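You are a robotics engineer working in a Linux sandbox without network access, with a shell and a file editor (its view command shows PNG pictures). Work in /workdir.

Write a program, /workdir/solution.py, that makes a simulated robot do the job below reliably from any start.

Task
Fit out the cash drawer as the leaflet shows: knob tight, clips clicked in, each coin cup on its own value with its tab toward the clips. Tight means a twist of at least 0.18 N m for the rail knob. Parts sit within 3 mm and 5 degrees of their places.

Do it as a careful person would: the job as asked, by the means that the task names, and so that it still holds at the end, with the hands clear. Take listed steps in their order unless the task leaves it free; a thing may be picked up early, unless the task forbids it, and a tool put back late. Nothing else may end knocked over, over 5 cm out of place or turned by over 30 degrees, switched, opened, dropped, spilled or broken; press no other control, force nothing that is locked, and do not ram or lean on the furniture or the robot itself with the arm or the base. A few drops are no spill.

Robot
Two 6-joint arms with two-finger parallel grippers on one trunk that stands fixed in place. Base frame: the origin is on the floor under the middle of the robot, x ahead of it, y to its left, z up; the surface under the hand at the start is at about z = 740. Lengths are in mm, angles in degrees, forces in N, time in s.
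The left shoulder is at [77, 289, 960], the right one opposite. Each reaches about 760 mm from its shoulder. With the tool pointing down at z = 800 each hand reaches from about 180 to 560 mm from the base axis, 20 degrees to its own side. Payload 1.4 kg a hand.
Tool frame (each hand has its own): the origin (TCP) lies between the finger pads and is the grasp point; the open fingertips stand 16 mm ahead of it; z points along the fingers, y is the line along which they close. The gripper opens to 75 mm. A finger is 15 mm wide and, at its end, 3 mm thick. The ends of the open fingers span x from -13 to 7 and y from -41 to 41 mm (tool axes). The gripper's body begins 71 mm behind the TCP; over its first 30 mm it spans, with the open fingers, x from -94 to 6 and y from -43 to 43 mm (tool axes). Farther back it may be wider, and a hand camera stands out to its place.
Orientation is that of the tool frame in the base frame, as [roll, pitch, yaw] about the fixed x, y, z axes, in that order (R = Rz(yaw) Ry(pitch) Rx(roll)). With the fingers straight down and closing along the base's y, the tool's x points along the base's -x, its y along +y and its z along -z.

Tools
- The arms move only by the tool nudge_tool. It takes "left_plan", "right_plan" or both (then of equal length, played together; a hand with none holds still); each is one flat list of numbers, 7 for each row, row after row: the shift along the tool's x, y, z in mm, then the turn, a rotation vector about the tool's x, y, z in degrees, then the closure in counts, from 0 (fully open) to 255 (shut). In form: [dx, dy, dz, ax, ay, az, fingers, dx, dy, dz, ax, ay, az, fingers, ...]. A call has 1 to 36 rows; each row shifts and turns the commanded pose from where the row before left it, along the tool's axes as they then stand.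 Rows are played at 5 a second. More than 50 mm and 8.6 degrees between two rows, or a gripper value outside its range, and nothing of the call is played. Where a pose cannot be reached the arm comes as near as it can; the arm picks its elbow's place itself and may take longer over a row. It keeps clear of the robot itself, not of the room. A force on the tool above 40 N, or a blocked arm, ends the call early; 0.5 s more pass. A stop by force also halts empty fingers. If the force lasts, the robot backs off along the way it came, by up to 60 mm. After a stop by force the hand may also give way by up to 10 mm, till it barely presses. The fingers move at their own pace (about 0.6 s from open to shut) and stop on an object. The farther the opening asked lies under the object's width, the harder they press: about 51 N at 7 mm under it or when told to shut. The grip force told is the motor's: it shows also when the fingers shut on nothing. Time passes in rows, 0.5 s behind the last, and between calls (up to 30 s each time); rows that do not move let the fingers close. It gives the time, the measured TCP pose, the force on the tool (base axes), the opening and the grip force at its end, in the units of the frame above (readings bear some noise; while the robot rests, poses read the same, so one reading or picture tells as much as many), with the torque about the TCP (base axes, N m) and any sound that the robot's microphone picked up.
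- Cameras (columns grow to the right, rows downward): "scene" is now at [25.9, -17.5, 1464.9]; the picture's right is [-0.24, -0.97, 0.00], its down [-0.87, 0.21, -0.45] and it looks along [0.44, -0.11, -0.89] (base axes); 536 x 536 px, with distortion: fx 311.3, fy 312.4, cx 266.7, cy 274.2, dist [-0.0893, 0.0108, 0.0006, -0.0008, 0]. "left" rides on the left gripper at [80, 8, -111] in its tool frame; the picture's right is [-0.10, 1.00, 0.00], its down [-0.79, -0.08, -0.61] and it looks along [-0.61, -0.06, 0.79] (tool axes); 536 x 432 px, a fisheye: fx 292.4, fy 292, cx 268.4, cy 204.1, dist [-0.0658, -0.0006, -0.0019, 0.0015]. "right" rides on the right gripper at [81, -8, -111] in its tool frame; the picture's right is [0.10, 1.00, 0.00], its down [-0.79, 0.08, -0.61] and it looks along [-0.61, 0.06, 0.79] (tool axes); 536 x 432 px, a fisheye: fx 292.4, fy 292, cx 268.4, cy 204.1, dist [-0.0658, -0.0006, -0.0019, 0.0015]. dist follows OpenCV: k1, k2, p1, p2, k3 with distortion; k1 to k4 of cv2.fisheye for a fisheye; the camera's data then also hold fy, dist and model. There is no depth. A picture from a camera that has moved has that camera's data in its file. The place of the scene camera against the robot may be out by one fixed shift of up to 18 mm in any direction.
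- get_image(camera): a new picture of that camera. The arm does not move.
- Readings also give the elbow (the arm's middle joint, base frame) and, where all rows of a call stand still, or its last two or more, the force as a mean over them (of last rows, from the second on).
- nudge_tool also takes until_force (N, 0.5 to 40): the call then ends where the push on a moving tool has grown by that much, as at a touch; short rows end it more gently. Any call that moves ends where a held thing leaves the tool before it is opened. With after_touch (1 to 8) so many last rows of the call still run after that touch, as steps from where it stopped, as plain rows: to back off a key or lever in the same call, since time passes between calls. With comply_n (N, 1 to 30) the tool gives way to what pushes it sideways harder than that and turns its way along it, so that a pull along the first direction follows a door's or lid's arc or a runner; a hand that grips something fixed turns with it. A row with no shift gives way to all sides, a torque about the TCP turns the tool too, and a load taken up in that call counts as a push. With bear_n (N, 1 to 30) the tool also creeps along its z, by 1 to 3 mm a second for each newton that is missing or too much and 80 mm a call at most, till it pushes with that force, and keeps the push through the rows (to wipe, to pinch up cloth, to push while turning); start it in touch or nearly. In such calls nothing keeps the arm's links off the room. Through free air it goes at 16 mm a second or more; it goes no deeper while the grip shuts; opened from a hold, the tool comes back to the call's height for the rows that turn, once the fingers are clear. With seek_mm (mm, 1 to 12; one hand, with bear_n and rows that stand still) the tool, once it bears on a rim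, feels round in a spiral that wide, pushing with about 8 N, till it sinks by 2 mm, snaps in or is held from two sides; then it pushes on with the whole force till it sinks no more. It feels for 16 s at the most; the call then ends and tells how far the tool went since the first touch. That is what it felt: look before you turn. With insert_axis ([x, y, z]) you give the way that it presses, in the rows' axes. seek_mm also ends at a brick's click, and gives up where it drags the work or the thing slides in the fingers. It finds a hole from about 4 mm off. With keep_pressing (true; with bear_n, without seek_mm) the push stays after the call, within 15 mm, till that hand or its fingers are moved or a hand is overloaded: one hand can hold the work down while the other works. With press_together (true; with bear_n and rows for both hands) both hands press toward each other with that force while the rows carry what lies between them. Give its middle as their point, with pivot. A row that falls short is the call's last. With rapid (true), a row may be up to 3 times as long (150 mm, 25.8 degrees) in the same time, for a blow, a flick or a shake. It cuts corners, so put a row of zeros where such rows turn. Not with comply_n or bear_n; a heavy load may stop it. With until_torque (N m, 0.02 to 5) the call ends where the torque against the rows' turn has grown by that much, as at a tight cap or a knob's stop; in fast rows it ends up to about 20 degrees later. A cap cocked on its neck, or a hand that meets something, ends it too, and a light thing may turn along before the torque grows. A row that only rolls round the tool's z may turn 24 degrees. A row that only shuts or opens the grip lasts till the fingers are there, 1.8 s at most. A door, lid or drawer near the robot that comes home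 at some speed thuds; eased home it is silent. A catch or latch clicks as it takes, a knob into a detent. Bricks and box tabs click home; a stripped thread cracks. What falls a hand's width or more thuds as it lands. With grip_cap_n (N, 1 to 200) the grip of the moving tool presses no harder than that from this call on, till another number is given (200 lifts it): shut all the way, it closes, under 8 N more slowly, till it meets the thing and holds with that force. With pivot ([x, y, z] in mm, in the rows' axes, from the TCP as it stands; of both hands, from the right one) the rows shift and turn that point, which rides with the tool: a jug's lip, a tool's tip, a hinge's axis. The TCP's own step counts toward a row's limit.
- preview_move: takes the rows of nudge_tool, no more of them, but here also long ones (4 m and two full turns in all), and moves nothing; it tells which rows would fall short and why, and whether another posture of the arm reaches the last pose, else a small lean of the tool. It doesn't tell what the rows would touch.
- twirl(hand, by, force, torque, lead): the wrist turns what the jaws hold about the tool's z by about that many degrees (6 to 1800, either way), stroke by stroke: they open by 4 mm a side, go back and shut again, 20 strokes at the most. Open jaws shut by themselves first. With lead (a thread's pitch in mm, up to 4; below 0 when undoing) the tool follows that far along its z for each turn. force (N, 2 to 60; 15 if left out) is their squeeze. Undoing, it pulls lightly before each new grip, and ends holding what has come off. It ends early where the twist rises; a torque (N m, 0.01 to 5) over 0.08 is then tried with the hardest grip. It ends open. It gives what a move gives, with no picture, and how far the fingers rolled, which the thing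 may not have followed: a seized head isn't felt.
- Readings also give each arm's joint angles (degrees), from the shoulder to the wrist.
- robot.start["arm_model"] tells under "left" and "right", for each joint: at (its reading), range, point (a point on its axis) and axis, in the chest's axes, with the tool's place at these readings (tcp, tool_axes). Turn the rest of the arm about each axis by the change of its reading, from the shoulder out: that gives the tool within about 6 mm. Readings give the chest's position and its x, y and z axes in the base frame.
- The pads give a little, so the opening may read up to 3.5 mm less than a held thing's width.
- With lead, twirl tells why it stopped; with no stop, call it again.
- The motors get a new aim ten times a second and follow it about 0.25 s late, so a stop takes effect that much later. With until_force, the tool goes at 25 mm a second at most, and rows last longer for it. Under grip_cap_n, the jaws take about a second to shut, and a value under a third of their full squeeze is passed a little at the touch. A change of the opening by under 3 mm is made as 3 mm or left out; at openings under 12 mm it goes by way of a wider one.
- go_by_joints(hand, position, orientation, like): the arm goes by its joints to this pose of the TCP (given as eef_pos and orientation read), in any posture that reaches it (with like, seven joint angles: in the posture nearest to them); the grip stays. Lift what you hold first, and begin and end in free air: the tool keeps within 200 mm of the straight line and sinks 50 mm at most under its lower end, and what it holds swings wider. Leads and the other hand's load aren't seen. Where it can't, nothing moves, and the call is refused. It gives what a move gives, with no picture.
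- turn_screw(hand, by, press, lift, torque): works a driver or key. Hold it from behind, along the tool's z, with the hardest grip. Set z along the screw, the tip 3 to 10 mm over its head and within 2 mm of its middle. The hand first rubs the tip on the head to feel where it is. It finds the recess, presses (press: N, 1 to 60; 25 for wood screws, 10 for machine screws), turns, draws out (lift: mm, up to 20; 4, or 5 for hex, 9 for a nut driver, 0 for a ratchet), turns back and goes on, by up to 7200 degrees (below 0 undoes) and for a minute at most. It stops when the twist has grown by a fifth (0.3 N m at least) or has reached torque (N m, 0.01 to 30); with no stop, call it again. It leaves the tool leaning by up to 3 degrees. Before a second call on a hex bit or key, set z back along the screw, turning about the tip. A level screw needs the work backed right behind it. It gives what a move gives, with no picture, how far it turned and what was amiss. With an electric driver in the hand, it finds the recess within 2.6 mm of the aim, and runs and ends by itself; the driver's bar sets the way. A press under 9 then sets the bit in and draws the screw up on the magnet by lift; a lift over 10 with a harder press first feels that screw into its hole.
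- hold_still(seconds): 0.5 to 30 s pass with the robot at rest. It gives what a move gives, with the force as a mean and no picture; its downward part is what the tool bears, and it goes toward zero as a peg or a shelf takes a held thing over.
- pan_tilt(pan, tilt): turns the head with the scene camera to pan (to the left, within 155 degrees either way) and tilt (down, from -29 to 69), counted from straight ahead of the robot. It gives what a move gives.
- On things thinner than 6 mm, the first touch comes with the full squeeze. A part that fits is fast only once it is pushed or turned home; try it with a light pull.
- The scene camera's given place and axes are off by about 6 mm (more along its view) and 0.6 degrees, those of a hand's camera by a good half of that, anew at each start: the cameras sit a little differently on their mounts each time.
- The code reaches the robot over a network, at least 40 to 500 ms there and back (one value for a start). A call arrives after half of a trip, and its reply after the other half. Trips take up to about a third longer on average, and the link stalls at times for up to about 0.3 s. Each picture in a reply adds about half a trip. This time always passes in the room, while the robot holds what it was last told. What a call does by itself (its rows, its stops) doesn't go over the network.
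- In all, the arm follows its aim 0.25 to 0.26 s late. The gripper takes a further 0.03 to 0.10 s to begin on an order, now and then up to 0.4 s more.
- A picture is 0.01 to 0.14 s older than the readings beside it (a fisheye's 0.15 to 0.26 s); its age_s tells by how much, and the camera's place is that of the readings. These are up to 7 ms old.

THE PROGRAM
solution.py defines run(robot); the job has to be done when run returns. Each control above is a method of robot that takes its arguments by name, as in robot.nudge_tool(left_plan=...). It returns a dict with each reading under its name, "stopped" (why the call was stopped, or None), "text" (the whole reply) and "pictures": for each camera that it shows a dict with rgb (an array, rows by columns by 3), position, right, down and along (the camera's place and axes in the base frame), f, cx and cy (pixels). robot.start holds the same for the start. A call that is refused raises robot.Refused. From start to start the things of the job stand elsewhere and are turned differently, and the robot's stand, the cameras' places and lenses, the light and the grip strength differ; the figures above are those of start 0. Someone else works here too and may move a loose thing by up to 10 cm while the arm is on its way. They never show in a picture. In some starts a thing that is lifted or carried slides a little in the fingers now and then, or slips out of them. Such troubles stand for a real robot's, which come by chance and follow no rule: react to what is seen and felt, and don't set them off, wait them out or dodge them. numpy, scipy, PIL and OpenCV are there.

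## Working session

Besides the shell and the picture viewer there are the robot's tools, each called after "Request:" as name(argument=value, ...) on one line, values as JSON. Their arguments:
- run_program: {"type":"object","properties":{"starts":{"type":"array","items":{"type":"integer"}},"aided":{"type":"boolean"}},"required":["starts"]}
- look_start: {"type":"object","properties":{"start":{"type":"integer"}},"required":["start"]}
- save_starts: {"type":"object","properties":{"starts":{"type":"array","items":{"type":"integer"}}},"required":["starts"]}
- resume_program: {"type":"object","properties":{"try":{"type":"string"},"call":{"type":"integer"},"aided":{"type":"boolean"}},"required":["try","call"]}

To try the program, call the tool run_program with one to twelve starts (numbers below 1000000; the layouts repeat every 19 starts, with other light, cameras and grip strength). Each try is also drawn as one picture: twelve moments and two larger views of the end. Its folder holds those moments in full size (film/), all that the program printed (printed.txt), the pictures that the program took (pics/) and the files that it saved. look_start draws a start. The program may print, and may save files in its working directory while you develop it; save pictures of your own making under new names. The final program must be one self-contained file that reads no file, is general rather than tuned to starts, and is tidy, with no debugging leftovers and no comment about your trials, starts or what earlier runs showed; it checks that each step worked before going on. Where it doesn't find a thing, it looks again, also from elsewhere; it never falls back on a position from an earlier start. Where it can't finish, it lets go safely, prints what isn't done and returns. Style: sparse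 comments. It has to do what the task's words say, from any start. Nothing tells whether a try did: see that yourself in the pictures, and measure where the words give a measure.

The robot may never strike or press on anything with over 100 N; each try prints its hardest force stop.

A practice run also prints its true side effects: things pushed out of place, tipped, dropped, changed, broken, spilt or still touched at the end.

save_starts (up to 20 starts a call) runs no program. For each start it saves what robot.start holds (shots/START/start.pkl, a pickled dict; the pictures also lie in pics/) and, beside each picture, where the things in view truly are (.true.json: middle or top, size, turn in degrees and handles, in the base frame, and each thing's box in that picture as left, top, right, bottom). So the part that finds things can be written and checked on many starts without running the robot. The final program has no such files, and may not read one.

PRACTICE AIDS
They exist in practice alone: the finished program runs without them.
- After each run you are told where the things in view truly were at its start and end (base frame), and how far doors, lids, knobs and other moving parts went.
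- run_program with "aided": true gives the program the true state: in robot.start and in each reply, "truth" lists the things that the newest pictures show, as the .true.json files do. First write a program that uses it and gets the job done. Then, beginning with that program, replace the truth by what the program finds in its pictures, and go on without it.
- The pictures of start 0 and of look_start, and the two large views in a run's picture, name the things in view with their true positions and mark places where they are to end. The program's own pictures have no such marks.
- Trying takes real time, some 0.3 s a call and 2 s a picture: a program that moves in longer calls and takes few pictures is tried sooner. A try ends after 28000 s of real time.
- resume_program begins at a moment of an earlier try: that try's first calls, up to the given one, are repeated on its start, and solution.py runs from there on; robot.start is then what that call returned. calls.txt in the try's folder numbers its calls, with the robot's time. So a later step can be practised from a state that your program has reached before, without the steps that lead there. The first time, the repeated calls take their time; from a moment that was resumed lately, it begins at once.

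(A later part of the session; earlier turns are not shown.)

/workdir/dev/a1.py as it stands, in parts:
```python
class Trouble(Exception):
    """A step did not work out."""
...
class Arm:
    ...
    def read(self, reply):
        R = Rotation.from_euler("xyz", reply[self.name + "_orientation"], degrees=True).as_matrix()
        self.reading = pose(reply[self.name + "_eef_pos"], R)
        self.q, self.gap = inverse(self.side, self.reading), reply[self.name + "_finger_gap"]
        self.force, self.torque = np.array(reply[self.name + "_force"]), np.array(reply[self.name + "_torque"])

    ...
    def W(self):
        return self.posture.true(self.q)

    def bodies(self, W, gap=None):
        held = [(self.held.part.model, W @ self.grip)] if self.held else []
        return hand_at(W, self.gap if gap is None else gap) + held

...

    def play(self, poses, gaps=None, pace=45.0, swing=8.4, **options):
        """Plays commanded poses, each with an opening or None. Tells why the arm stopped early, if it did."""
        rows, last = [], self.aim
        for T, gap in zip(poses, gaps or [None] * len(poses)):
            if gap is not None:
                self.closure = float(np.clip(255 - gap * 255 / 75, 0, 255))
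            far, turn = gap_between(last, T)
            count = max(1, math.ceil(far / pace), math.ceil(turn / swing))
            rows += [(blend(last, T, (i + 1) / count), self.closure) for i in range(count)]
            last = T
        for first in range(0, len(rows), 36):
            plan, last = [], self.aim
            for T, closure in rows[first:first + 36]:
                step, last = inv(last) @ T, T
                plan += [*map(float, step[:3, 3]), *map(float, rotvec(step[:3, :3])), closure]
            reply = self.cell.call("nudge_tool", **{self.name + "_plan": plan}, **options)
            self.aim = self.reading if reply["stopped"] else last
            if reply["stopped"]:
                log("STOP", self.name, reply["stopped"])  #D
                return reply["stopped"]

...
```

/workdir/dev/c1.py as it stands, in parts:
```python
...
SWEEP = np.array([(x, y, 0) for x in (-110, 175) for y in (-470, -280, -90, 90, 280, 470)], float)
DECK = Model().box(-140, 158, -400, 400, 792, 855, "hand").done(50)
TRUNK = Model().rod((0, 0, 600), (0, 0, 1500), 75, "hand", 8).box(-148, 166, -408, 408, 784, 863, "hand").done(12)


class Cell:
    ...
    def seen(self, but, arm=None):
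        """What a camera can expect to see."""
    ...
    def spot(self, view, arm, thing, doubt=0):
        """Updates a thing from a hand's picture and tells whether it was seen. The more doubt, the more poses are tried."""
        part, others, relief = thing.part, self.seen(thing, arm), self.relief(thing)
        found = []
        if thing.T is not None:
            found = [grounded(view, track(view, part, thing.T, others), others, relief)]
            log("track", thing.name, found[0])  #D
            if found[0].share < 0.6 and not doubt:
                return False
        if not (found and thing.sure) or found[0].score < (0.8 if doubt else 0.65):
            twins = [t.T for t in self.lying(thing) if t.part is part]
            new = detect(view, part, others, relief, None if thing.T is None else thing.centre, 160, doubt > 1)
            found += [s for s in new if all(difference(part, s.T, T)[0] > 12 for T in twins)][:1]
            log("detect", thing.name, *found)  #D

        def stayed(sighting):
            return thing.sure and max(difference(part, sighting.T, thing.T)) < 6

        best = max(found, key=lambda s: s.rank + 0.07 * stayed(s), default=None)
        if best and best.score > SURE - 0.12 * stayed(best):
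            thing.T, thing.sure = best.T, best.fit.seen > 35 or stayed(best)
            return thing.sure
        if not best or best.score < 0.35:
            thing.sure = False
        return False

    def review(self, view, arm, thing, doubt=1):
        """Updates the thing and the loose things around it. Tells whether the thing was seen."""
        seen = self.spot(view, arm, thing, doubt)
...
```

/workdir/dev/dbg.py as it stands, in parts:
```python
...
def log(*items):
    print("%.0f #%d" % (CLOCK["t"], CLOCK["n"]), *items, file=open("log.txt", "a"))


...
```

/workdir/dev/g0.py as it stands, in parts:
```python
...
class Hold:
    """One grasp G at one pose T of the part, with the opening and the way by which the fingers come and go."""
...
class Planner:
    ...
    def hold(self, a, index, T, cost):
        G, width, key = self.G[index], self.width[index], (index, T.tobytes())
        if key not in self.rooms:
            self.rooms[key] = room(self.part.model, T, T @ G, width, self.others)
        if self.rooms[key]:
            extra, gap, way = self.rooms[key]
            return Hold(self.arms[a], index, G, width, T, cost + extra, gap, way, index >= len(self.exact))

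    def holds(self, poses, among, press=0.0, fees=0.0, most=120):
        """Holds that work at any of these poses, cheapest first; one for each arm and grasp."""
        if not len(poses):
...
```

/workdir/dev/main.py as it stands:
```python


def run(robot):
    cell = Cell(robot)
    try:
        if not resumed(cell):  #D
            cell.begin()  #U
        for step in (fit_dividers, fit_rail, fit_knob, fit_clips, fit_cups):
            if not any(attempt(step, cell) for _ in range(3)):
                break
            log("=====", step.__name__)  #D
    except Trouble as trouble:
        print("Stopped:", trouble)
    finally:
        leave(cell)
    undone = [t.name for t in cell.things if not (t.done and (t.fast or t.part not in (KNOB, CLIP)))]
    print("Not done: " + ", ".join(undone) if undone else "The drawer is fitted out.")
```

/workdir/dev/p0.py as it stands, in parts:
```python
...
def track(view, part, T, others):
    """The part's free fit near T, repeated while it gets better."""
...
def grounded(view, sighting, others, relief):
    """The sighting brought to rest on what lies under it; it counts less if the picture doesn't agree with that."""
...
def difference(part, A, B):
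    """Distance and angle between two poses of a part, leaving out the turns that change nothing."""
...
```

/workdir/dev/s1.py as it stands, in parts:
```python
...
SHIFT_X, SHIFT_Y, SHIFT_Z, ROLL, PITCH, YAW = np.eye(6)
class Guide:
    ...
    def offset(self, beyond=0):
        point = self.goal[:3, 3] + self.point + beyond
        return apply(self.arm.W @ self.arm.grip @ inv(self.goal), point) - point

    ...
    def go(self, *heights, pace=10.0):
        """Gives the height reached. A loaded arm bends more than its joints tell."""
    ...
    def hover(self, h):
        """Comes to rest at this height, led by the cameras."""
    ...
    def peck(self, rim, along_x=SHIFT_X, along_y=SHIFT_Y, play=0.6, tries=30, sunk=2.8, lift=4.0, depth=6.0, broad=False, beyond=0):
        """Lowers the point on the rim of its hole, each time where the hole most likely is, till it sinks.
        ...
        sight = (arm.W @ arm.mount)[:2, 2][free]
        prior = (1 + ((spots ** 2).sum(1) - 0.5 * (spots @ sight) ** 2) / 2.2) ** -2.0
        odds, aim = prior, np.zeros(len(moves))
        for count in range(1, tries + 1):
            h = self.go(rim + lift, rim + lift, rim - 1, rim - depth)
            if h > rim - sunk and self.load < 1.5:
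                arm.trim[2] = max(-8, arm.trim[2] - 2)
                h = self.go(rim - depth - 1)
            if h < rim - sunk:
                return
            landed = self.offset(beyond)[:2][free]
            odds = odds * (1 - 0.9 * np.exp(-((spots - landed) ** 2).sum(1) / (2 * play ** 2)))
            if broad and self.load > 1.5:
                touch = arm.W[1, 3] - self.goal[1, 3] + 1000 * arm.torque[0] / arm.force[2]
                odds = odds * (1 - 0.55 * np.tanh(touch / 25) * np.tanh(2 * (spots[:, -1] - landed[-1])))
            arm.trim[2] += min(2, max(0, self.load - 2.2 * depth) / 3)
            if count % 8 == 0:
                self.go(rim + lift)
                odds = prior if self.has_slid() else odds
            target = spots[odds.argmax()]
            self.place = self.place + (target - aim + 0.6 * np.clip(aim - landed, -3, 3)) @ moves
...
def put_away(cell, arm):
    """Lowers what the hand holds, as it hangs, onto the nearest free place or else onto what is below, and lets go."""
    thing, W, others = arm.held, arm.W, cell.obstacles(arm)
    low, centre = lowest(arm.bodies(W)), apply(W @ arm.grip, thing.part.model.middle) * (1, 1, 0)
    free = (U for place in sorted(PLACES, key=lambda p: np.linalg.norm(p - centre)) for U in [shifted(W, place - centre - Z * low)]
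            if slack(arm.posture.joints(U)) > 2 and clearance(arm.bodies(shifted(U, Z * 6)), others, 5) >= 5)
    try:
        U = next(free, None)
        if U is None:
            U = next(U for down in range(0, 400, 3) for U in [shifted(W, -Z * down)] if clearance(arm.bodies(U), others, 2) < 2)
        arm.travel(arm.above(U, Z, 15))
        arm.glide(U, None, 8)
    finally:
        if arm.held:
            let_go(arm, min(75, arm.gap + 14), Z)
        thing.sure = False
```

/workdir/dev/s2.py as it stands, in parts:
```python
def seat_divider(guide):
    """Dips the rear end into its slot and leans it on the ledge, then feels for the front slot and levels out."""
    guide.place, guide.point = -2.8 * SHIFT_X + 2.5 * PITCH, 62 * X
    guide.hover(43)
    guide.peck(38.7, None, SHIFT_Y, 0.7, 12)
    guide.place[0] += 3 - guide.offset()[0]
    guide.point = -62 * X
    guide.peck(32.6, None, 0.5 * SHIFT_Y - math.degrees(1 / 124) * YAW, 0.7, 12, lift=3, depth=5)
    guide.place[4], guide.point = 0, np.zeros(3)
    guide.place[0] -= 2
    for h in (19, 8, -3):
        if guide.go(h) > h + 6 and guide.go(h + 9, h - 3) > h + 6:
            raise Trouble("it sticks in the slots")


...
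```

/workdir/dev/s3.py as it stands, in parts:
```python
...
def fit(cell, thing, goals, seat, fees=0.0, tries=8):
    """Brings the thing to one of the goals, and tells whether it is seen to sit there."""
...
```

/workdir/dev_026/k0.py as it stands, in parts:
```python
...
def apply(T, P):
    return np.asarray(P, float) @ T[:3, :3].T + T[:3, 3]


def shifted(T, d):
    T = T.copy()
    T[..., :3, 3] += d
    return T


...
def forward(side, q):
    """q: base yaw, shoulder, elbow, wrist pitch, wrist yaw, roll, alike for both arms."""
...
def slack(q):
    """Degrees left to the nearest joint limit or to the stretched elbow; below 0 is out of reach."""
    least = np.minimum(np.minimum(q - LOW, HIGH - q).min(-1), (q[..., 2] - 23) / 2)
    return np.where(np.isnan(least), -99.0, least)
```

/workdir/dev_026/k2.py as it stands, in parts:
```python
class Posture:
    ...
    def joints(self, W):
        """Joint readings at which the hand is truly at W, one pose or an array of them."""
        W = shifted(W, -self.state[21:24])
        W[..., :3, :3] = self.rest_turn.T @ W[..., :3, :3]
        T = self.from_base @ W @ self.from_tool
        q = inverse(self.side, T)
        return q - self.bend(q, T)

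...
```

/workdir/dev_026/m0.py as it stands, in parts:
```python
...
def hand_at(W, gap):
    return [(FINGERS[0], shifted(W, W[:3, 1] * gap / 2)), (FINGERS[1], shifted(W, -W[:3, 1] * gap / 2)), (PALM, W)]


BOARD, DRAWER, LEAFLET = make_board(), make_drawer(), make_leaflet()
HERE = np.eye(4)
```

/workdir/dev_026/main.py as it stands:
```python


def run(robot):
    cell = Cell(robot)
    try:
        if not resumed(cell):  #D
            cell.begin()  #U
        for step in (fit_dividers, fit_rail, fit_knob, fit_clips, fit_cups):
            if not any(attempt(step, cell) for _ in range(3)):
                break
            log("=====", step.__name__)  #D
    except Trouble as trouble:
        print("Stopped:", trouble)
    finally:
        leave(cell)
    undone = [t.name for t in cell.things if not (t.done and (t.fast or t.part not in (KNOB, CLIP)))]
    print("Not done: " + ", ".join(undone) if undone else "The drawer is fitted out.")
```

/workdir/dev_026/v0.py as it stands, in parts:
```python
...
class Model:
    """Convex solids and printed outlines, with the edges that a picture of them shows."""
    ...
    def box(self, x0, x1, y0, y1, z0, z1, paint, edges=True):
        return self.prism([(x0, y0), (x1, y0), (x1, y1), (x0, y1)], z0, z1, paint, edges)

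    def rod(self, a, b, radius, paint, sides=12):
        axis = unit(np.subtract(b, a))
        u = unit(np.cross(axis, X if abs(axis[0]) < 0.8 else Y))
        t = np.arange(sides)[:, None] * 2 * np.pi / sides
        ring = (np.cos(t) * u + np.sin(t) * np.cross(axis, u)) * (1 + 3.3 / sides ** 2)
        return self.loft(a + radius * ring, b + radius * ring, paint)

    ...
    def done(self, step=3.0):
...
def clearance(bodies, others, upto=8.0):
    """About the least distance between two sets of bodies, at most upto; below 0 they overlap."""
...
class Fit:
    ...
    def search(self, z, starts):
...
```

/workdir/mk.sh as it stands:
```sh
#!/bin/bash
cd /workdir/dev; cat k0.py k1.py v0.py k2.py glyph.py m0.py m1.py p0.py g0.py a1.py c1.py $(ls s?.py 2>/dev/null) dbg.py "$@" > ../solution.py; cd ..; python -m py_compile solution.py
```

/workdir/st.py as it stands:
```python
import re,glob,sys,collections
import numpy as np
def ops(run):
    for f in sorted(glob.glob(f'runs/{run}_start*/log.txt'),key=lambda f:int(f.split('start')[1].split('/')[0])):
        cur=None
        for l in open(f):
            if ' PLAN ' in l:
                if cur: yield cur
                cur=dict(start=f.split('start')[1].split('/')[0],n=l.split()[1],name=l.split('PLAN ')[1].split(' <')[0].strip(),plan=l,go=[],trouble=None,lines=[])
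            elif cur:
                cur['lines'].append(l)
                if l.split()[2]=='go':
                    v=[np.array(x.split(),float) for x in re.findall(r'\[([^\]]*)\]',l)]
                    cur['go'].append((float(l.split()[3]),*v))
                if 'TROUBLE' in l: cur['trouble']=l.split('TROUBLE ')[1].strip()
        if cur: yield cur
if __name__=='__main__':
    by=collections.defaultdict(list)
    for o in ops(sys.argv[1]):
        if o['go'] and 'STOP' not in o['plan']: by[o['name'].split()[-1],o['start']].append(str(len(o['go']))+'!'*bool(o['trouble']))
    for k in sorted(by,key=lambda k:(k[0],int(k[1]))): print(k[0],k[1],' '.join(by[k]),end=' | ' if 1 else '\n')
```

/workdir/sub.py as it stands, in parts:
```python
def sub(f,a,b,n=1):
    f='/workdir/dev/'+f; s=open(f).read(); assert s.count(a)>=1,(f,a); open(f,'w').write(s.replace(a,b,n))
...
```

```bash
cd /workdir && cat > q2.py <<'E'
import re,glob,sys
for f in sorted(glob.glob('runs/%s_start*/log.txt'%sys.argv[1])):
    L=open(f).read().split('\n'); cur=None; out=[]
    for l in L:
        if 'PLAN' in l: cur=l.split()[3]; 
        if cur!='divider': continue
        if 'INJECT' in l: out.append([l.split('INJECT')[1]]); last=None; pushed=False
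        m=re.search(r'go ([-\d.]+) \[([^\]]*)\] is \[([^\]]*)\] F \[([^\]]*)\] M \[([^\]]*)\]',l)
        if m and out:
            v=[list(map(float,m.group(i).split())) for i in (2,3,4,5)]
            if not pushed and v[0][0]!=-2.8:
                pushed=True; out[-1].append('dip %s Fz %.0f My %.1f -> push %.1f is %s F %s My %.1f'%(last[1],last[2][2],last[3][1],v[0][0],v[1],v[2],v[3][1]))
            last=v
        if 'TROUBLE' in l and out: out[-1].append('FAIL')
    print(f)
    for o in out: print('  ',*o)
E
python q2.py 027; python st.py 026 | tr '|' '\n' | grep divider | tr '\n' '|'
```

```text
runs/027_start0/log.txt
    [-1.8  0.4  0. ] dip [-3.2, 0.1, 31.9] Fz 0 My 0.5 -> push 3.4 is [0.6, -0.3, 28.7] F [-0.5, 0.2, 1.6] My 0.0
    [ 2.5 -0.2  0. ] dip [-3.3, -1.3, 33.2] Fz 1 My 0.1 -> push 3.5 is [-1.5, -1.5, 33.7] F [-2.2, -1.6, 8.3] My 3.1
    [ 0.8 -1.3  0. ] dip [-4.4, 1.3, 31.0] Fz -1 My -0.6 -> push 4.6 is [-4.3, 1.6, 32.4] F [4.0, -6.9, 6.0] My 3.1 FAIL
    [-0.7 -0.3  0. ] dip [-4.1, 0.3, 33.7] Fz 2 My 0.1 -> push 4.3 is [-2.9, 1.2, 32.3] F [-0.7, -2.6, 4.9] My 1.1
runs/027_start10/log.txt
    [-0.2  0.9  0. ] dip [-5.1, 1.0, 32.5] Fz -0 My 0.3 -> push 5.3 is [-4.6, 2.5, 32.6] F [-6.0, 1.0, 4.0] My 0.4 FAIL
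    [-0.9 -1.5  0. ] dip [-3.5, -0.2, 34.8] Fz 2 My 0.8 -> push 3.7 is [-2.8, 1.2, 31.8] F [4.1, -5.6, 6.1] My 3.9 FAIL
    [-0.2 -2.   0. ] dip [-3.9, -0.3, 33.7] Fz 1 My 0.4 -> push 4.1 is [-2.5, 1.5, 31.9] F [-0.4, -0.3, 1.7] My 0.6 FAIL
    [-0.  1.  0.] dip [-3.7, -0.3, 34.9] Fz 5 My -1.8 -> push 3.9 is [-1.3, 1.4, 31.2] F [6.1, -5.7, 7.6] My 5.9
    [-0.8 -1.   0. ] dip [-4.3, -0.9, 34.8] Fz 2 My -0.1 -> push 4.5 is [-3.0, -0.9, 34.5] F [9.0, -4.9, 6.5] My 4.7 FAIL
    [-0.2 -0.2  0. ] dip [-4.2, 0.4, 31.1] Fz -0 My 0.3 -> push 4.4 is [-3.2, 0.8, 32.6] F [-5.0, 2.2, 2.4] My 1.9
    [-0.3  0.7  0. ] dip [-2.6, -0.1, 34.1] Fz 0 My 0.4 -> push 2.8 is [0.8, -0.5, 30.0] F [-0.1, -0.1, 1.6] My 0.3
runs/027_start14/log.txt
    [ 1.4 -2.3  0. ] dip [-1.3, 3.7, 32.5] Fz 2 My 0.1 -> push 1.5 is [-1.1, 3.0, 25.9] F [-1.0, -0.2, 1.6] My -0.2
    [-1.3  2.3  0. ] dip [-4.2, 0.5, 33.9] Fz 0 My 0.4 -> push 4.4 is [-3.5, 0.8, 32.6] F [-8.1, 4.6, 3.7] My 0.3
    [-1.2 -1.6  0. ] dip [-3.9, 1.7, 32.7] Fz 2 My 0.2 -> push 4.1 is [1.6, 0.9, 32.0] F [2.4, -0.4, 6.8] My 2.7
runs/027_start16/log.txt
    [1.3 0.4 0. ] dip [-2.3, -0.2, 35.9] Fz 2 My 0.1 -> push 2.5 is [-0.2, -0.3, 32.4] F [-8.4, 9.9, 0.5] My 0.1
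    [-0.1 -0.6  0. ] dip [-4.9, 0.3, 33.5] Fz 0 My -0.1 -> push 5.1 is [-3.0, -0.5, 33.4] F [-2.4, -0.3, 2.1] My 0.0 FAIL
    [-1.5  0.3  0. ] dip [-3.4, -0.7, 34.1] Fz 0 My 0.3 -> push 3.6 is [1.9, -0.7, 31.5] F [5.3, -4.2, 6.7] My 2.4
    [1.3 2.3 0. ] dip [-0.7, -1.2, 34.2] Fz 2 My 0.3 -> push 0.9 is [-0.5, -1.6, 30.2] F [-1.1, 0.2, 1.5] My 0.4
runs/027_start4/log.txt
    [ 1.1 -0.8  0. ] dip [-1.9, 1.2, 33.9] Fz 3 My 0.1 -> push 2.1 is [0.3, -0.0, 27.2] F [-0.5, -0.1, 2.7] My 0.8
    [ 2.5 -0.4  0. ] dip [-2.7, 0.0, 34.0] Fz 2 My 0.6 -> push 2.9 is [-2.2, 1.2, 29.1] F [-7.5, 5.0, 0.4] My 1.1
    [-0.2  0.3  0. ] dip [-2.3, 0.5, 34.4] Fz 0 My 0.2 -> push 2.5 is [1.1, 0.3, 28.8] F [-1.3, 0.4, 2.5] My 0.9
runs/027_start6/log.txt
    [1.7 1.1 0. ] dip [-2.2, -0.5, 34.1] Fz -0 My 0.0 -> push 2.4 is [-1.0, -0.8, 32.9] F [5.0, -6.9, 6.4] My 2.3
    [-1.2  0.6  0. ] dip [-2.4, -0.6, 34.6] Fz 1 My 0.1 -> push 2.6 is [1.2, -1.5, 32.4] F [0.5, -1.2, 4.9] My 2.5
    [-1.  -0.6  0. ] dip [-4.2, -0.0, 32.3] Fz -0 My 0.0 -> push 4.4 is [1.6, -0.2, 32.5] F [-0.1, 0.2, 5.8] My 2.4
runs/027_start7/log.txt
    [ 1.2 -1.1  0. ] dip [-4.1, 0.7, 32.3] Fz 2 My 1.0 -> push 4.3 is [0.1, -0.5, 25.9] F [-1.2, 1.2, 2.5] My 1.0
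    [-0.7 -2.2  0. ] dip [-3.6, 1.0, 34.9] Fz 2 My -2.0 -> push 3.8 is [-3.6, 1.7, 38.1] F [-12.6, 5.4, 12.5] My -7.4 FAIL
    [-1.   1.7  0. ] dip [-4.8, 1.2, 32.5] Fz 2 My 0.4 -> push 5.0 is [-4.7, 2.7, 32.7] F [0.3, -2.8, 9.5] My 2.8 FAIL
    [ 0.8 -1.6  0. ] dip [-4.2, 5.6, 34.3] Fz 8 My -4.7 -> push 4.4 is [-4.3, 7.1, 36.5] F [-8.9, 0.9, 16.5] My -9.8 FAIL
    [ 1.1 -1.7  0. ] dip [-1.5, 5.4, 31.2] Fz 2 My 0.3 -> push 1.7 is [-0.3, 5.5, 22.9] F [-8.5, 5.5, 0.1] My -0.2
    [0.2 1.7 0. ] dip [0.7, -0.6, 34.9] Fz 4 My -2.5 -> push -0.5 is [0.0, -0.4, 26.7] F [-0.7, -1.1, 2.0] My 0.5
runs/027_start9/log.txt
    [1.8 2.7 0. ] dip [-7.2, 2.1, 33.1] Fz 3 My 0.8 -> push 7.4 is [-6.5, 0.4, 34.1] F [4.9, 2.5, 7.1] My 4.2 FAIL
    [-0.8 -0.1  0. ] dip [-4.8, -1.0, 30.4] Fz 2 My 0.5 -> push 5.0 is [-4.8, -1.8, 33.1] F [-0.5, -0.7, 10.3] My 4.2 FAIL
    [-2.5 -0.7  0. ] dip [-2.7, 0.2, 33.3] Fz 2 My 0.5 -> push 2.9 is [-2.5, -0.4, 32.8] F [4.2, 0.6, 7.9] My 3.3
    [-0.4 -0.3  0. ] dip [-2.8, -0.1, 32.6] Fz 2 My 0.4 -> push 3.0 is [1.0, -0.7, 27.8] F [-4.5, -1.7, 1.9] My 0.3
    [ 1.  -0.7  0. ] dip [-1.3, 1.8, 33.5] Fz 1 My 0.1 -> push 1.5 is [-0.7, 1.8, 29.2] F [-1.2, -0.9, 1.8] My 0.2
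 divider 0 7 7 8 | divider 1 7 8 7 | divider 2 9 24 7 | divider 4 13 8 8 | divider 5 7 8 7 | divider 7 7 20! 9 22! 9 | divider 8 14! 8 8 9 | divider 9 9 8 12! 7 | divider 10 8 8 8 | divider 12 9 8 8 | divider 14 17! 8 7 10! 15! 9 |
```

```bash
cd /workdir && cat sub.py && cat > p1.py <<'E'
from sub import *
sub('c1.py','''        part, others, relief = thing.part, self.seen(thing, arm), self.relief(thing)
        found = []
        if thing.T is not None:
            found = [grounded(view, track(view, part, thing.T, others), others, relief)]
            log("track", thing.name, found[0])  #D
            if found[0].share < 0.6 and not doubt:
                return False
''','''        def stayed(sighting):
            return thing.sure and max(difference(part, sighting.T, thing.T)) < 6

        part, others, relief = thing.part, self.seen(thing, arm), self.relief(thing)
        found = []
        if thing.T is not None:
            found = [grounded(view, track(view, part, thing.T, others), others, relief)]
            log("track", thing.name, found[0])  #D
            if found[0].share < 0.6 and not doubt:
                return False
            if stayed(found[0]) and found[0].fit.seen > 150:
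                found[0].score = max(found[0].score, found[0].fit.support + 0.08)
''')
sub('c1.py','''            log("detect", thing.name, *found)  #D

        def stayed(sighting):
            return thing.sure and max(difference(part, sighting.T, thing.T)) < 6

        best = max(found, key=lambda s: s.rank + 0.07 * stayed(s), default=None)
''','''            log("detect", thing.name, *found)  #D
        best = max(found, key=lambda s: s.rank + 0.07 * stayed(s) - 0.3 * max(0, 0.6 - s.share), default=None)
''')
sub('g0.py','''        if self.rooms[key]:
            extra, gap, way = self.rooms[key]
            return Hold(self.arms[a], index, G, width, T, cost + extra, gap, way, index >= len(self.exact))
''','''        if self.rooms[key]:
            extra, gap, way = self.rooms[key]
            free = min(self.arms[a].deck_room(shifted(T @ G, way * back), gap) for back in (0, 30))
            if free > 8:
                return Hold(self.arms[a], index, G, width, T, cost + extra + (28 - free) ** 2 / 60, gap, way, index >= len(self.exact))
''')
sub('a1.py','''    def play(self, poses''','''    def deck_room(self, W, gap):
        """How far the robot reckons the hand to be from its own deck, up to 28 mm. It won't go much nearer than 20."""
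        q = self.posture.joints(W)
        near = slack(q) > 0 and apply(self.posture.from_base, W[:3, 3])[0] < 380
        return clearance(hand_at(forward(self.side, q), gap), [(DECK, HERE)], 28) if near else 28

    def play(self, poses''')
sub('c1.py','''DECK = Model().box(-140, 158, -400, 400, 792, 855, "hand").done(50)
TRUNK = Model().rod((0, 0, 600), (0, 0, 1500), 75, "hand", 8).box(-148, 166, -408, 408, 784, 863, "hand").done(12)
''','')
sub('m0.py','''HERE = np.eye(4)''','''DECK = Model().box(-140, 158, -405, 405, 792, 855, "hand").done(12)
TRUNK = Model().rod((0, 0, 600), (0, 0, 1500), 75, "hand", 8).box(-148, 166, -413, 413, 784, 863, "hand").done(12)
HERE = np.eye(4)''')
sub('s1.py','''            if slack(arm.posture.joints(U)) > 2 and clearance(arm.bodies(shifted(U, Z * 6)), others, 5) >= 5)''',
'''            if apply(arm.posture.from_base, place)[0] > 290 and slack(arm.posture.joints(U)) > 2
            and arm.deck_room(U, 40) > 25 and clearance(arm.bodies(shifted(U, Z * 6)), others, 5) >= 5)''')
sub('s1.py','''            if h < rim - sunk:
                return
''','''            if h < rim - sunk:
                return
            if h > rim + 4 and self.load < 1:
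                raise Trouble("the arm can't get down there")
''')
sub('s2.py','''    """Dips the rear end into its slot and leans it on the ledge, then feels for the front slot and levels out."""
    guide.place, guide.point = -2.8 * SHIFT_X + 2.5 * PITCH, 62 * X
    guide.hover(43)
    guide.peck(38.7, None, SHIFT_Y, 0.7, 12)
    guide.place[0] += 3 - guide.offset()[0]
    guide.point = -62 * X
''','''    """Dips the rear end and slides it into its slot up to the ledge, then feels for the front slot and levels out."""
    guide.place, guide.point = -6.5 * SHIFT_X + 2.5 * PITCH, 62 * X
    guide.hover(43)
    guide.peck(38.7, None, SHIFT_Y, 0.7, 12)
    guide.place[:2] += (3.5, 0) - guide.offset()[:2]
    for step in (0, 2.5, -5, 7.5, -10, 5):
        guide.place[1] += step
        guide.go(32, pace=1.5)
        if guide.offset()[0] > -1.7:
            break
    if guide.offset()[0] < -3:
        raise Trouble("it does not find the rear slot")
    guide.place[1] = guide.offset()[1]
    guide.point = -62 * X
''')
E
python p1.py; grep -n "def clearance" -A32 dev/v0.py; cat tp3.py
```

```text
def sub(f,a,b,n=1):
    f='/workdir/dev/'+f; s=open(f).read(); assert s.count(a)>=1,(f,a); open(f,'w').write(s.replace(a,b,n))
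def between(f,a,b,new):
    """replace from the start of a up to (not including) b; b=None means end of file"""
    f='/workdir/dev/'+f; s=open(f).read(); i=s.index(a); j=len(s) if b is None else s.index(b,i+len(a)); open(f,'w').write(s[:i]+new+s[j:])
127:def clearance(bodies, others, upto=8.0):
128-    """About the least distance between two sets of bodies, at most upto; below 0 they overlap."""
129-    for model, T in bodies:
130-        middle = apply(T, model.middle)
131-        for other, U in others:
132-            local = (middle - U[:3, 3]) @ U[:3, :3]
133-            outside = np.maximum(np.maximum(other.lo - local, local - other.hi), 0)
134-            if (outside ** 2).sum(1).min() < (model.radius + upto) ** 2:
135-                M = inv(U) @ T
136-                upto = other.distance(apply(M, model.points), upto)
137-                upto = model.distance(apply(inv(M), other.points), upto)
138-                if upto < -1:
139-                    return upto
140-    return upto
141-
142-
143-class Edges:
144-    """Sample points on the edges of some bodies that a view shows, with the change of colour expected there."""
145-
146-    def __init__(self, view, bodies, others, spacing=6.0, margin=4.0, most=900):
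147-        eye, parts = view.T[:3, 3], []
148-        for index, (model, T) in enumerate(bodies):
149-            local = apply(inv(T), eye)
150-            L = model.lines[model.piece]
151-            sight = model.along(model.piece, model.begin + model.span / 2) - local
152-            far = np.linalg.norm(sight, axis=1)
153-            front1, front2 = (sight * L[:, 6:9]).sum(1) < 0, (sight * L[:, 9:12]).sum(1) < 0
154-            kind = L[:, 12]
155-            seen = np.where(kind == CREASE, front1 | front2, np.where(kind == ROUND, front1 != front2, front1))
156-            seen &= (kind != PRINTED) | ((sight * L[:, 6:9]).sum(1) < -0.25 * far)
157-            length = np.linalg.norm(np.cross(L[:, 3:6] - L[:, :3], sight), axis=1) * model.span / far ** 2 * view.f[0]
158-            counts = (np.minimum(length, 80) / spacing + (np.arange(len(L)) * 0.618) % 1).astype(int) * seen
159-            k = np.repeat(np.arange(len(L)), counts)
__name__='x'
exec(open('tp2.py').read())
def show(leg):
    if not leg: return 'NONE !!!!!!'
    s=desc(leg.take)+(' ROUGH' if leg.take.rough else '')+' -> '+desc(leg.put)
    return s+(' PASS' if leg.meeting is not None else '')+(' y%.0f'%leg.put.T[1,3] if leg.final else ' STOP %s up%s'%(leg.put.T[:3,3].round(0),leg.put.T[2,:3].round(1)))
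def order(clip): return (1 if clip.at_home else 0 if clip.centre[0] > 150 else 2, clip.centre[1])
for k in map(int,sys.argv[1:]):
    c=survey(k); print('== layout',k,inv(c.trunk[1])[:2,3].round(0)); jobs=goals_of(c)
    jobs[5:9]=sorted(jobs[5:9],key=lambda j:order(j[0]))
    if k==4: c.cups['red'].T=c.cups['red'].T@pose((0,0,30),rx(180)); c.cups['red'].T[2,3]=0
    if k==12: c.knob.T=pose((218,145.5,11.8),rx(180))
    for t,goals,press in jobs:
        fees=0
        if t.part is CLIP:
            s=[T[1,3] for T in c.free_sockets(t)]
            if t.at_home: s=[s[max(0,len(s)-1-sum(not u.done and order(u)[0]>1 for u in c.clips))]]
            goals=[pose((RAIL_X,y,RAIL_TOP)) for y in s]; fees=np.subtract(s,s[-1])/50
        for n in range(4):
            t0=time.time(); P=Planner(c,t,goals,fees); leg=P.plan()
            if n or not leg or not leg.final or leg.meeting is not None: print('  ',t.name,t.centre.round(0),'%.1fs'%(time.time()-t0),show(leg))
            if not leg: t.T=goals[-1]; break
            t.T=leg.put.T
            if leg.final: break
        t.done=True
```

```bash
cd /workdir && ./mk.sh main.py; (python tp3.py 0 1 2 3 4 5 6 7 8 9 > o1.txt 2>&1 &  python tp3.py 10 11 12 13 14 15 16 17 18 > o2.txt 2>&1; wait); cat o1.txt o2.txt | cut -c1-150 | grep -v "^   *[a-z]* *cup.*c0\.[0-9].*xxxx"
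```

```text
== layout 0 [ 372. -139.]
   clip [104. 450.  -4.] 1.8s l c3.9 t57 at[-42.   7.  -5.] g18 -> r c0.3 t0 at[0. 0. 3.] g33 PASS y-112
   grey cup [ -41. -482.    9.] 4.0s r c1.1 t1 at[-14.  -0.  15.] g46 -> l c0.4 t8 at[21. -1. 39.] g20 PASS y38
== layout 1 [ 319. -131.]
== layout 2 [471.   4.]
   clip [158. 176.   5.] 4.2s l c3.2 t38 at[3. 2. 5.] g41 -> l c1.3 t53 at[3. 2. 5.] g41 STOP [-27. 348.  10.] up[ 0. -1. -0.]
   clip [-63. 334.  10.] 2.4s l c1.4 t15 at[-77.   6. -39.] g26 -> r c0.9 t30 at[3. 0. 4.] g33 PASS y-112
   purple cup [ 147. -228.   26.] 1.4s r c1.0 t22 at[20. -0. 39.] g48 -> r c0.2 t23 at[20. -0. 39.] g48 STOP [-117. -226.    0.] up[0. 0. 1.]
   purple cup [-117. -226.   26.] 0.1s r c0.3 t0 at[21. -0. 35.] g20 -> r c0.2 t0 at[21. -0. 35.] g20 y-112
== layout 3 [419. -43.]
   clip [174. 184.   4.] 2.6s l c1.8 t30 at[-79.   2. -41.] g26 -> r c0.9 t30 at[3. 0. 4.] g33 PASS y-112
== layout 4 [413. -29.]
   clip [182.  41.   1.] 3.3s l c6.4 t40 at[-57.   0. -20.] g23 ROUGH -> l c0.8 t33 at[-57.   0. -20.] g23 STOP [ 57. 201.  10.] up[ 0. -1. -0.]
   clip [ 27. 226.  10.] 2.8s l c1.1 t1 at[-78.   6. -40.] g26 -> r c0.5 t15 at[2. 0. 3.] g33 PASS y-112
   clip [125. 198.   9.] 4.3s l c2.8 t24 at[-78.  -1. -40.] g19 -> r c1.0 t22 at[2. 0. 3.] g26 PASS y-38
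== layout 5 [463.  14.]
   clip [182.  99.  -0.] 3.1s l c5.8 t28 at[ 2. -2.  7.] g47 ROUGH -> l c1.6 t51 at[ 2. -2.  7.] g47 STOP [-16. 408.  10.] up[ 0. -1. -0.]
   clip [ -9. 370.  10.] 2.2s l c1.2 t1 at[-78.   6. -40.] g26 -> r c0.9 t30 at[3. 0. 4.] g33 PASS y-112
   red cup [ 183. -378.   21.] 1.3s r c0.5 t36 at[21. -6. 38.] g20 -> r c1.3 t52 at[21. -6. 38.] g20 STOP [-81. 208.   0.] up[0. 0. 1.]
   red cup [-81. 208.  26.] 0.1s l c0.8 t0 at[-22.  -0.  16.] g18 -> l c0.1 t0 at[-22.  -0.  16.] g18 y-38
== layout 6 [320. -25.]
   clip [136. 192.   8.] 2.6s l c1.1 t7 at[-79.   6. -41.] g26 -> r c0.3 t0 at[0. 0. 3.] g33 PASS y-112
   orange cup [ -25. -483.    9.] 1.7s r c2.1 t44 at[ 11. -34.  18.] g18 -> r c1.0 t45 at[ 11. -34.  18.] g18 STOP [  63. -226.    0.] up[0. 0. 1.]
   orange cup [  63. -226.   26.] 0.1s r c0.3 t0 at[21. -0. 35.] g20 -> r c0.1 t0 at[21. -0. 35.] g20 y112
== layout 7 [475. -34.]
   rail [ -0. 400.  13.] 2.2s l c0.6 t38 at[ 2. -0.  2.] g44 -> r c6.1 t38 at[46. -0.  6.] g45 PASS y0
   clip [100. 212.  33.] 1.6s l c0.8 t32 at[3. 0. 4.] g33 -> l c0.7 t30 at[3. 0. 4.] g33 STOP [114. 112.  55.] up[0. 0. 1.]
   clip [ 78. 112.  41.] 0.2s r c2.0 t53 at[1. 0. 8.] g33 -> r c1.2 t53 at[1. 0. 8.] g33 y-112
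   yellow cup [ 138. -364.   25.] 1.4s r c0.4 t30 at[21. -4. 36.] g20 -> r c0.6 t30 at[21. -4. 36.] g20 STOP [  -9. -262.    0.] up[0. 0. 1.]
   yellow cup [  -9. -262.   26.] 0.1s r c0.3 t0 at[21. -0. 35.] g20 -> r c0.2 t0 at[21. -0. 35.] g20 y-38
== layout 8 [414. -97.]
   clip [177.  -5.   3.] 4.2s r c3.5 t16 at[-1. -0.  8.] g47 ROUGH -> r c0.4 t23 at[-1. -0.  8.] g47 STOP [-92. 260.  10.] up[ 0. -1. -0.]
   clip [-99. 298.  10.] 2.4s l c1.2 t1 at[-78.   6. -40.] g26 -> r c0.4 t8 at[1. 0. 3.] g33 PASS y-112
   clip [ 33. 205.   9.] 2.3s l c1.2 t6 at[-78.   6. -40.] g26 -> r c0.8 t15 at[2. 0. 3.] g26 PASS y-38
   purple cup [ 180. -414.   18.] 1.4s r c0.3 t27 at[21. -6. 37.] g20 -> r c0.8 t45 at[21. -6. 37.] g20 STOP [ -45. -244.    0.] up[0. 0. 1.]
   purple cup [ -45. -244.   26.] 0.1s r c0.0 t0 at[21. -0. 35.] g20 -> r c0.3 t0 at[21. -0. 35.] g20 y-112
== layout 9 [ 417. -149.]
   clip [170.  31.   3.] 5.1s r c4.6 t28 at[1. 1. 7.] g43 ROUGH -> r c1.3 t27 at[1. 1. 7.] g43 STOP [ 57. 201.  10.] up[ 0. -1. -0.]
   clip [ 27. 226.  10.] 2.4s l c1.2 t1 at[-78.   6. -40.] g26 -> r c0.5 t15 at[2. 0. 3.] g33 PASS y-112
== layout 10 [428.  72.]
   clip [139. 179.   5.] 3.1s l c4.0 t44 at[-79.  -0. -40.] g19 -> r c0.8 t22 at[2. 0. 3.] g33 PASS y-112
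   clip [-60. 186.  10.] 3.1s l c1.0 t1 at[-78.   6. -40.] g26 -> r c1.4 t38 at[4. 0. 4.] g26 PASS y-38
   clip [ 54. 235.  10.] 2.9s l c1.2 t9 at[-79.   6. -41.] g26 -> r c1.9 t53 at[5. 0. 5.] g26 PASS y38
== layout 11 [429.  10.]
   clip [-24. 191.  10.] 2.5s l c1.1 t1 at[-78.   6. -40.] g26 -> r c0.6 t15 at[2. 0. 3.] g33 PASS y-112
== layout 12 [379.  47.]
   knob [218. 146.  -1.] 3.1s l c1.7 t30 at[ 2. -0.  8.] g32 -> r c0.2 t23 at[ 1.  2. 14.] g42 PASS y0
== layout 13 [363. -89.]
== layout 14 [427.  20.]
   clip [176. 211.   4.] 3.3s l c3.3 t22 at[3. 0. 5.] g46 ROUGH -> l c1.1 t49 at[3. 0. 5.] g46 STOP [ 15. 282.  10.] up[ 0. -1. -0.]
   clip [  9. 244.  10.] 2.8s l c1.3 t8 at[-79.   6. -41.] g26 -> r c0.5 t15 at[2. 0. 3.] g33 PASS y-112
== layout 15 [433.   6.]
   clip [ 97. 305.  10.] 3.8s l c2.2 t15 at[-78.   2. -40.] g19 -> r c0.7 t22 at[2. 0. 3.] g33 PASS y-112
== layout 16 [335. -49.]
== layout 17 [317. -40.]
   clip [ 17. 244.   9.] 2.8s l c1.1 t1 at[-78.   6. -40.] g26 -> r c0.3 t0 at[0. 0. 3.] g33 PASS y-112
== layout 18 [372. -46.]
```

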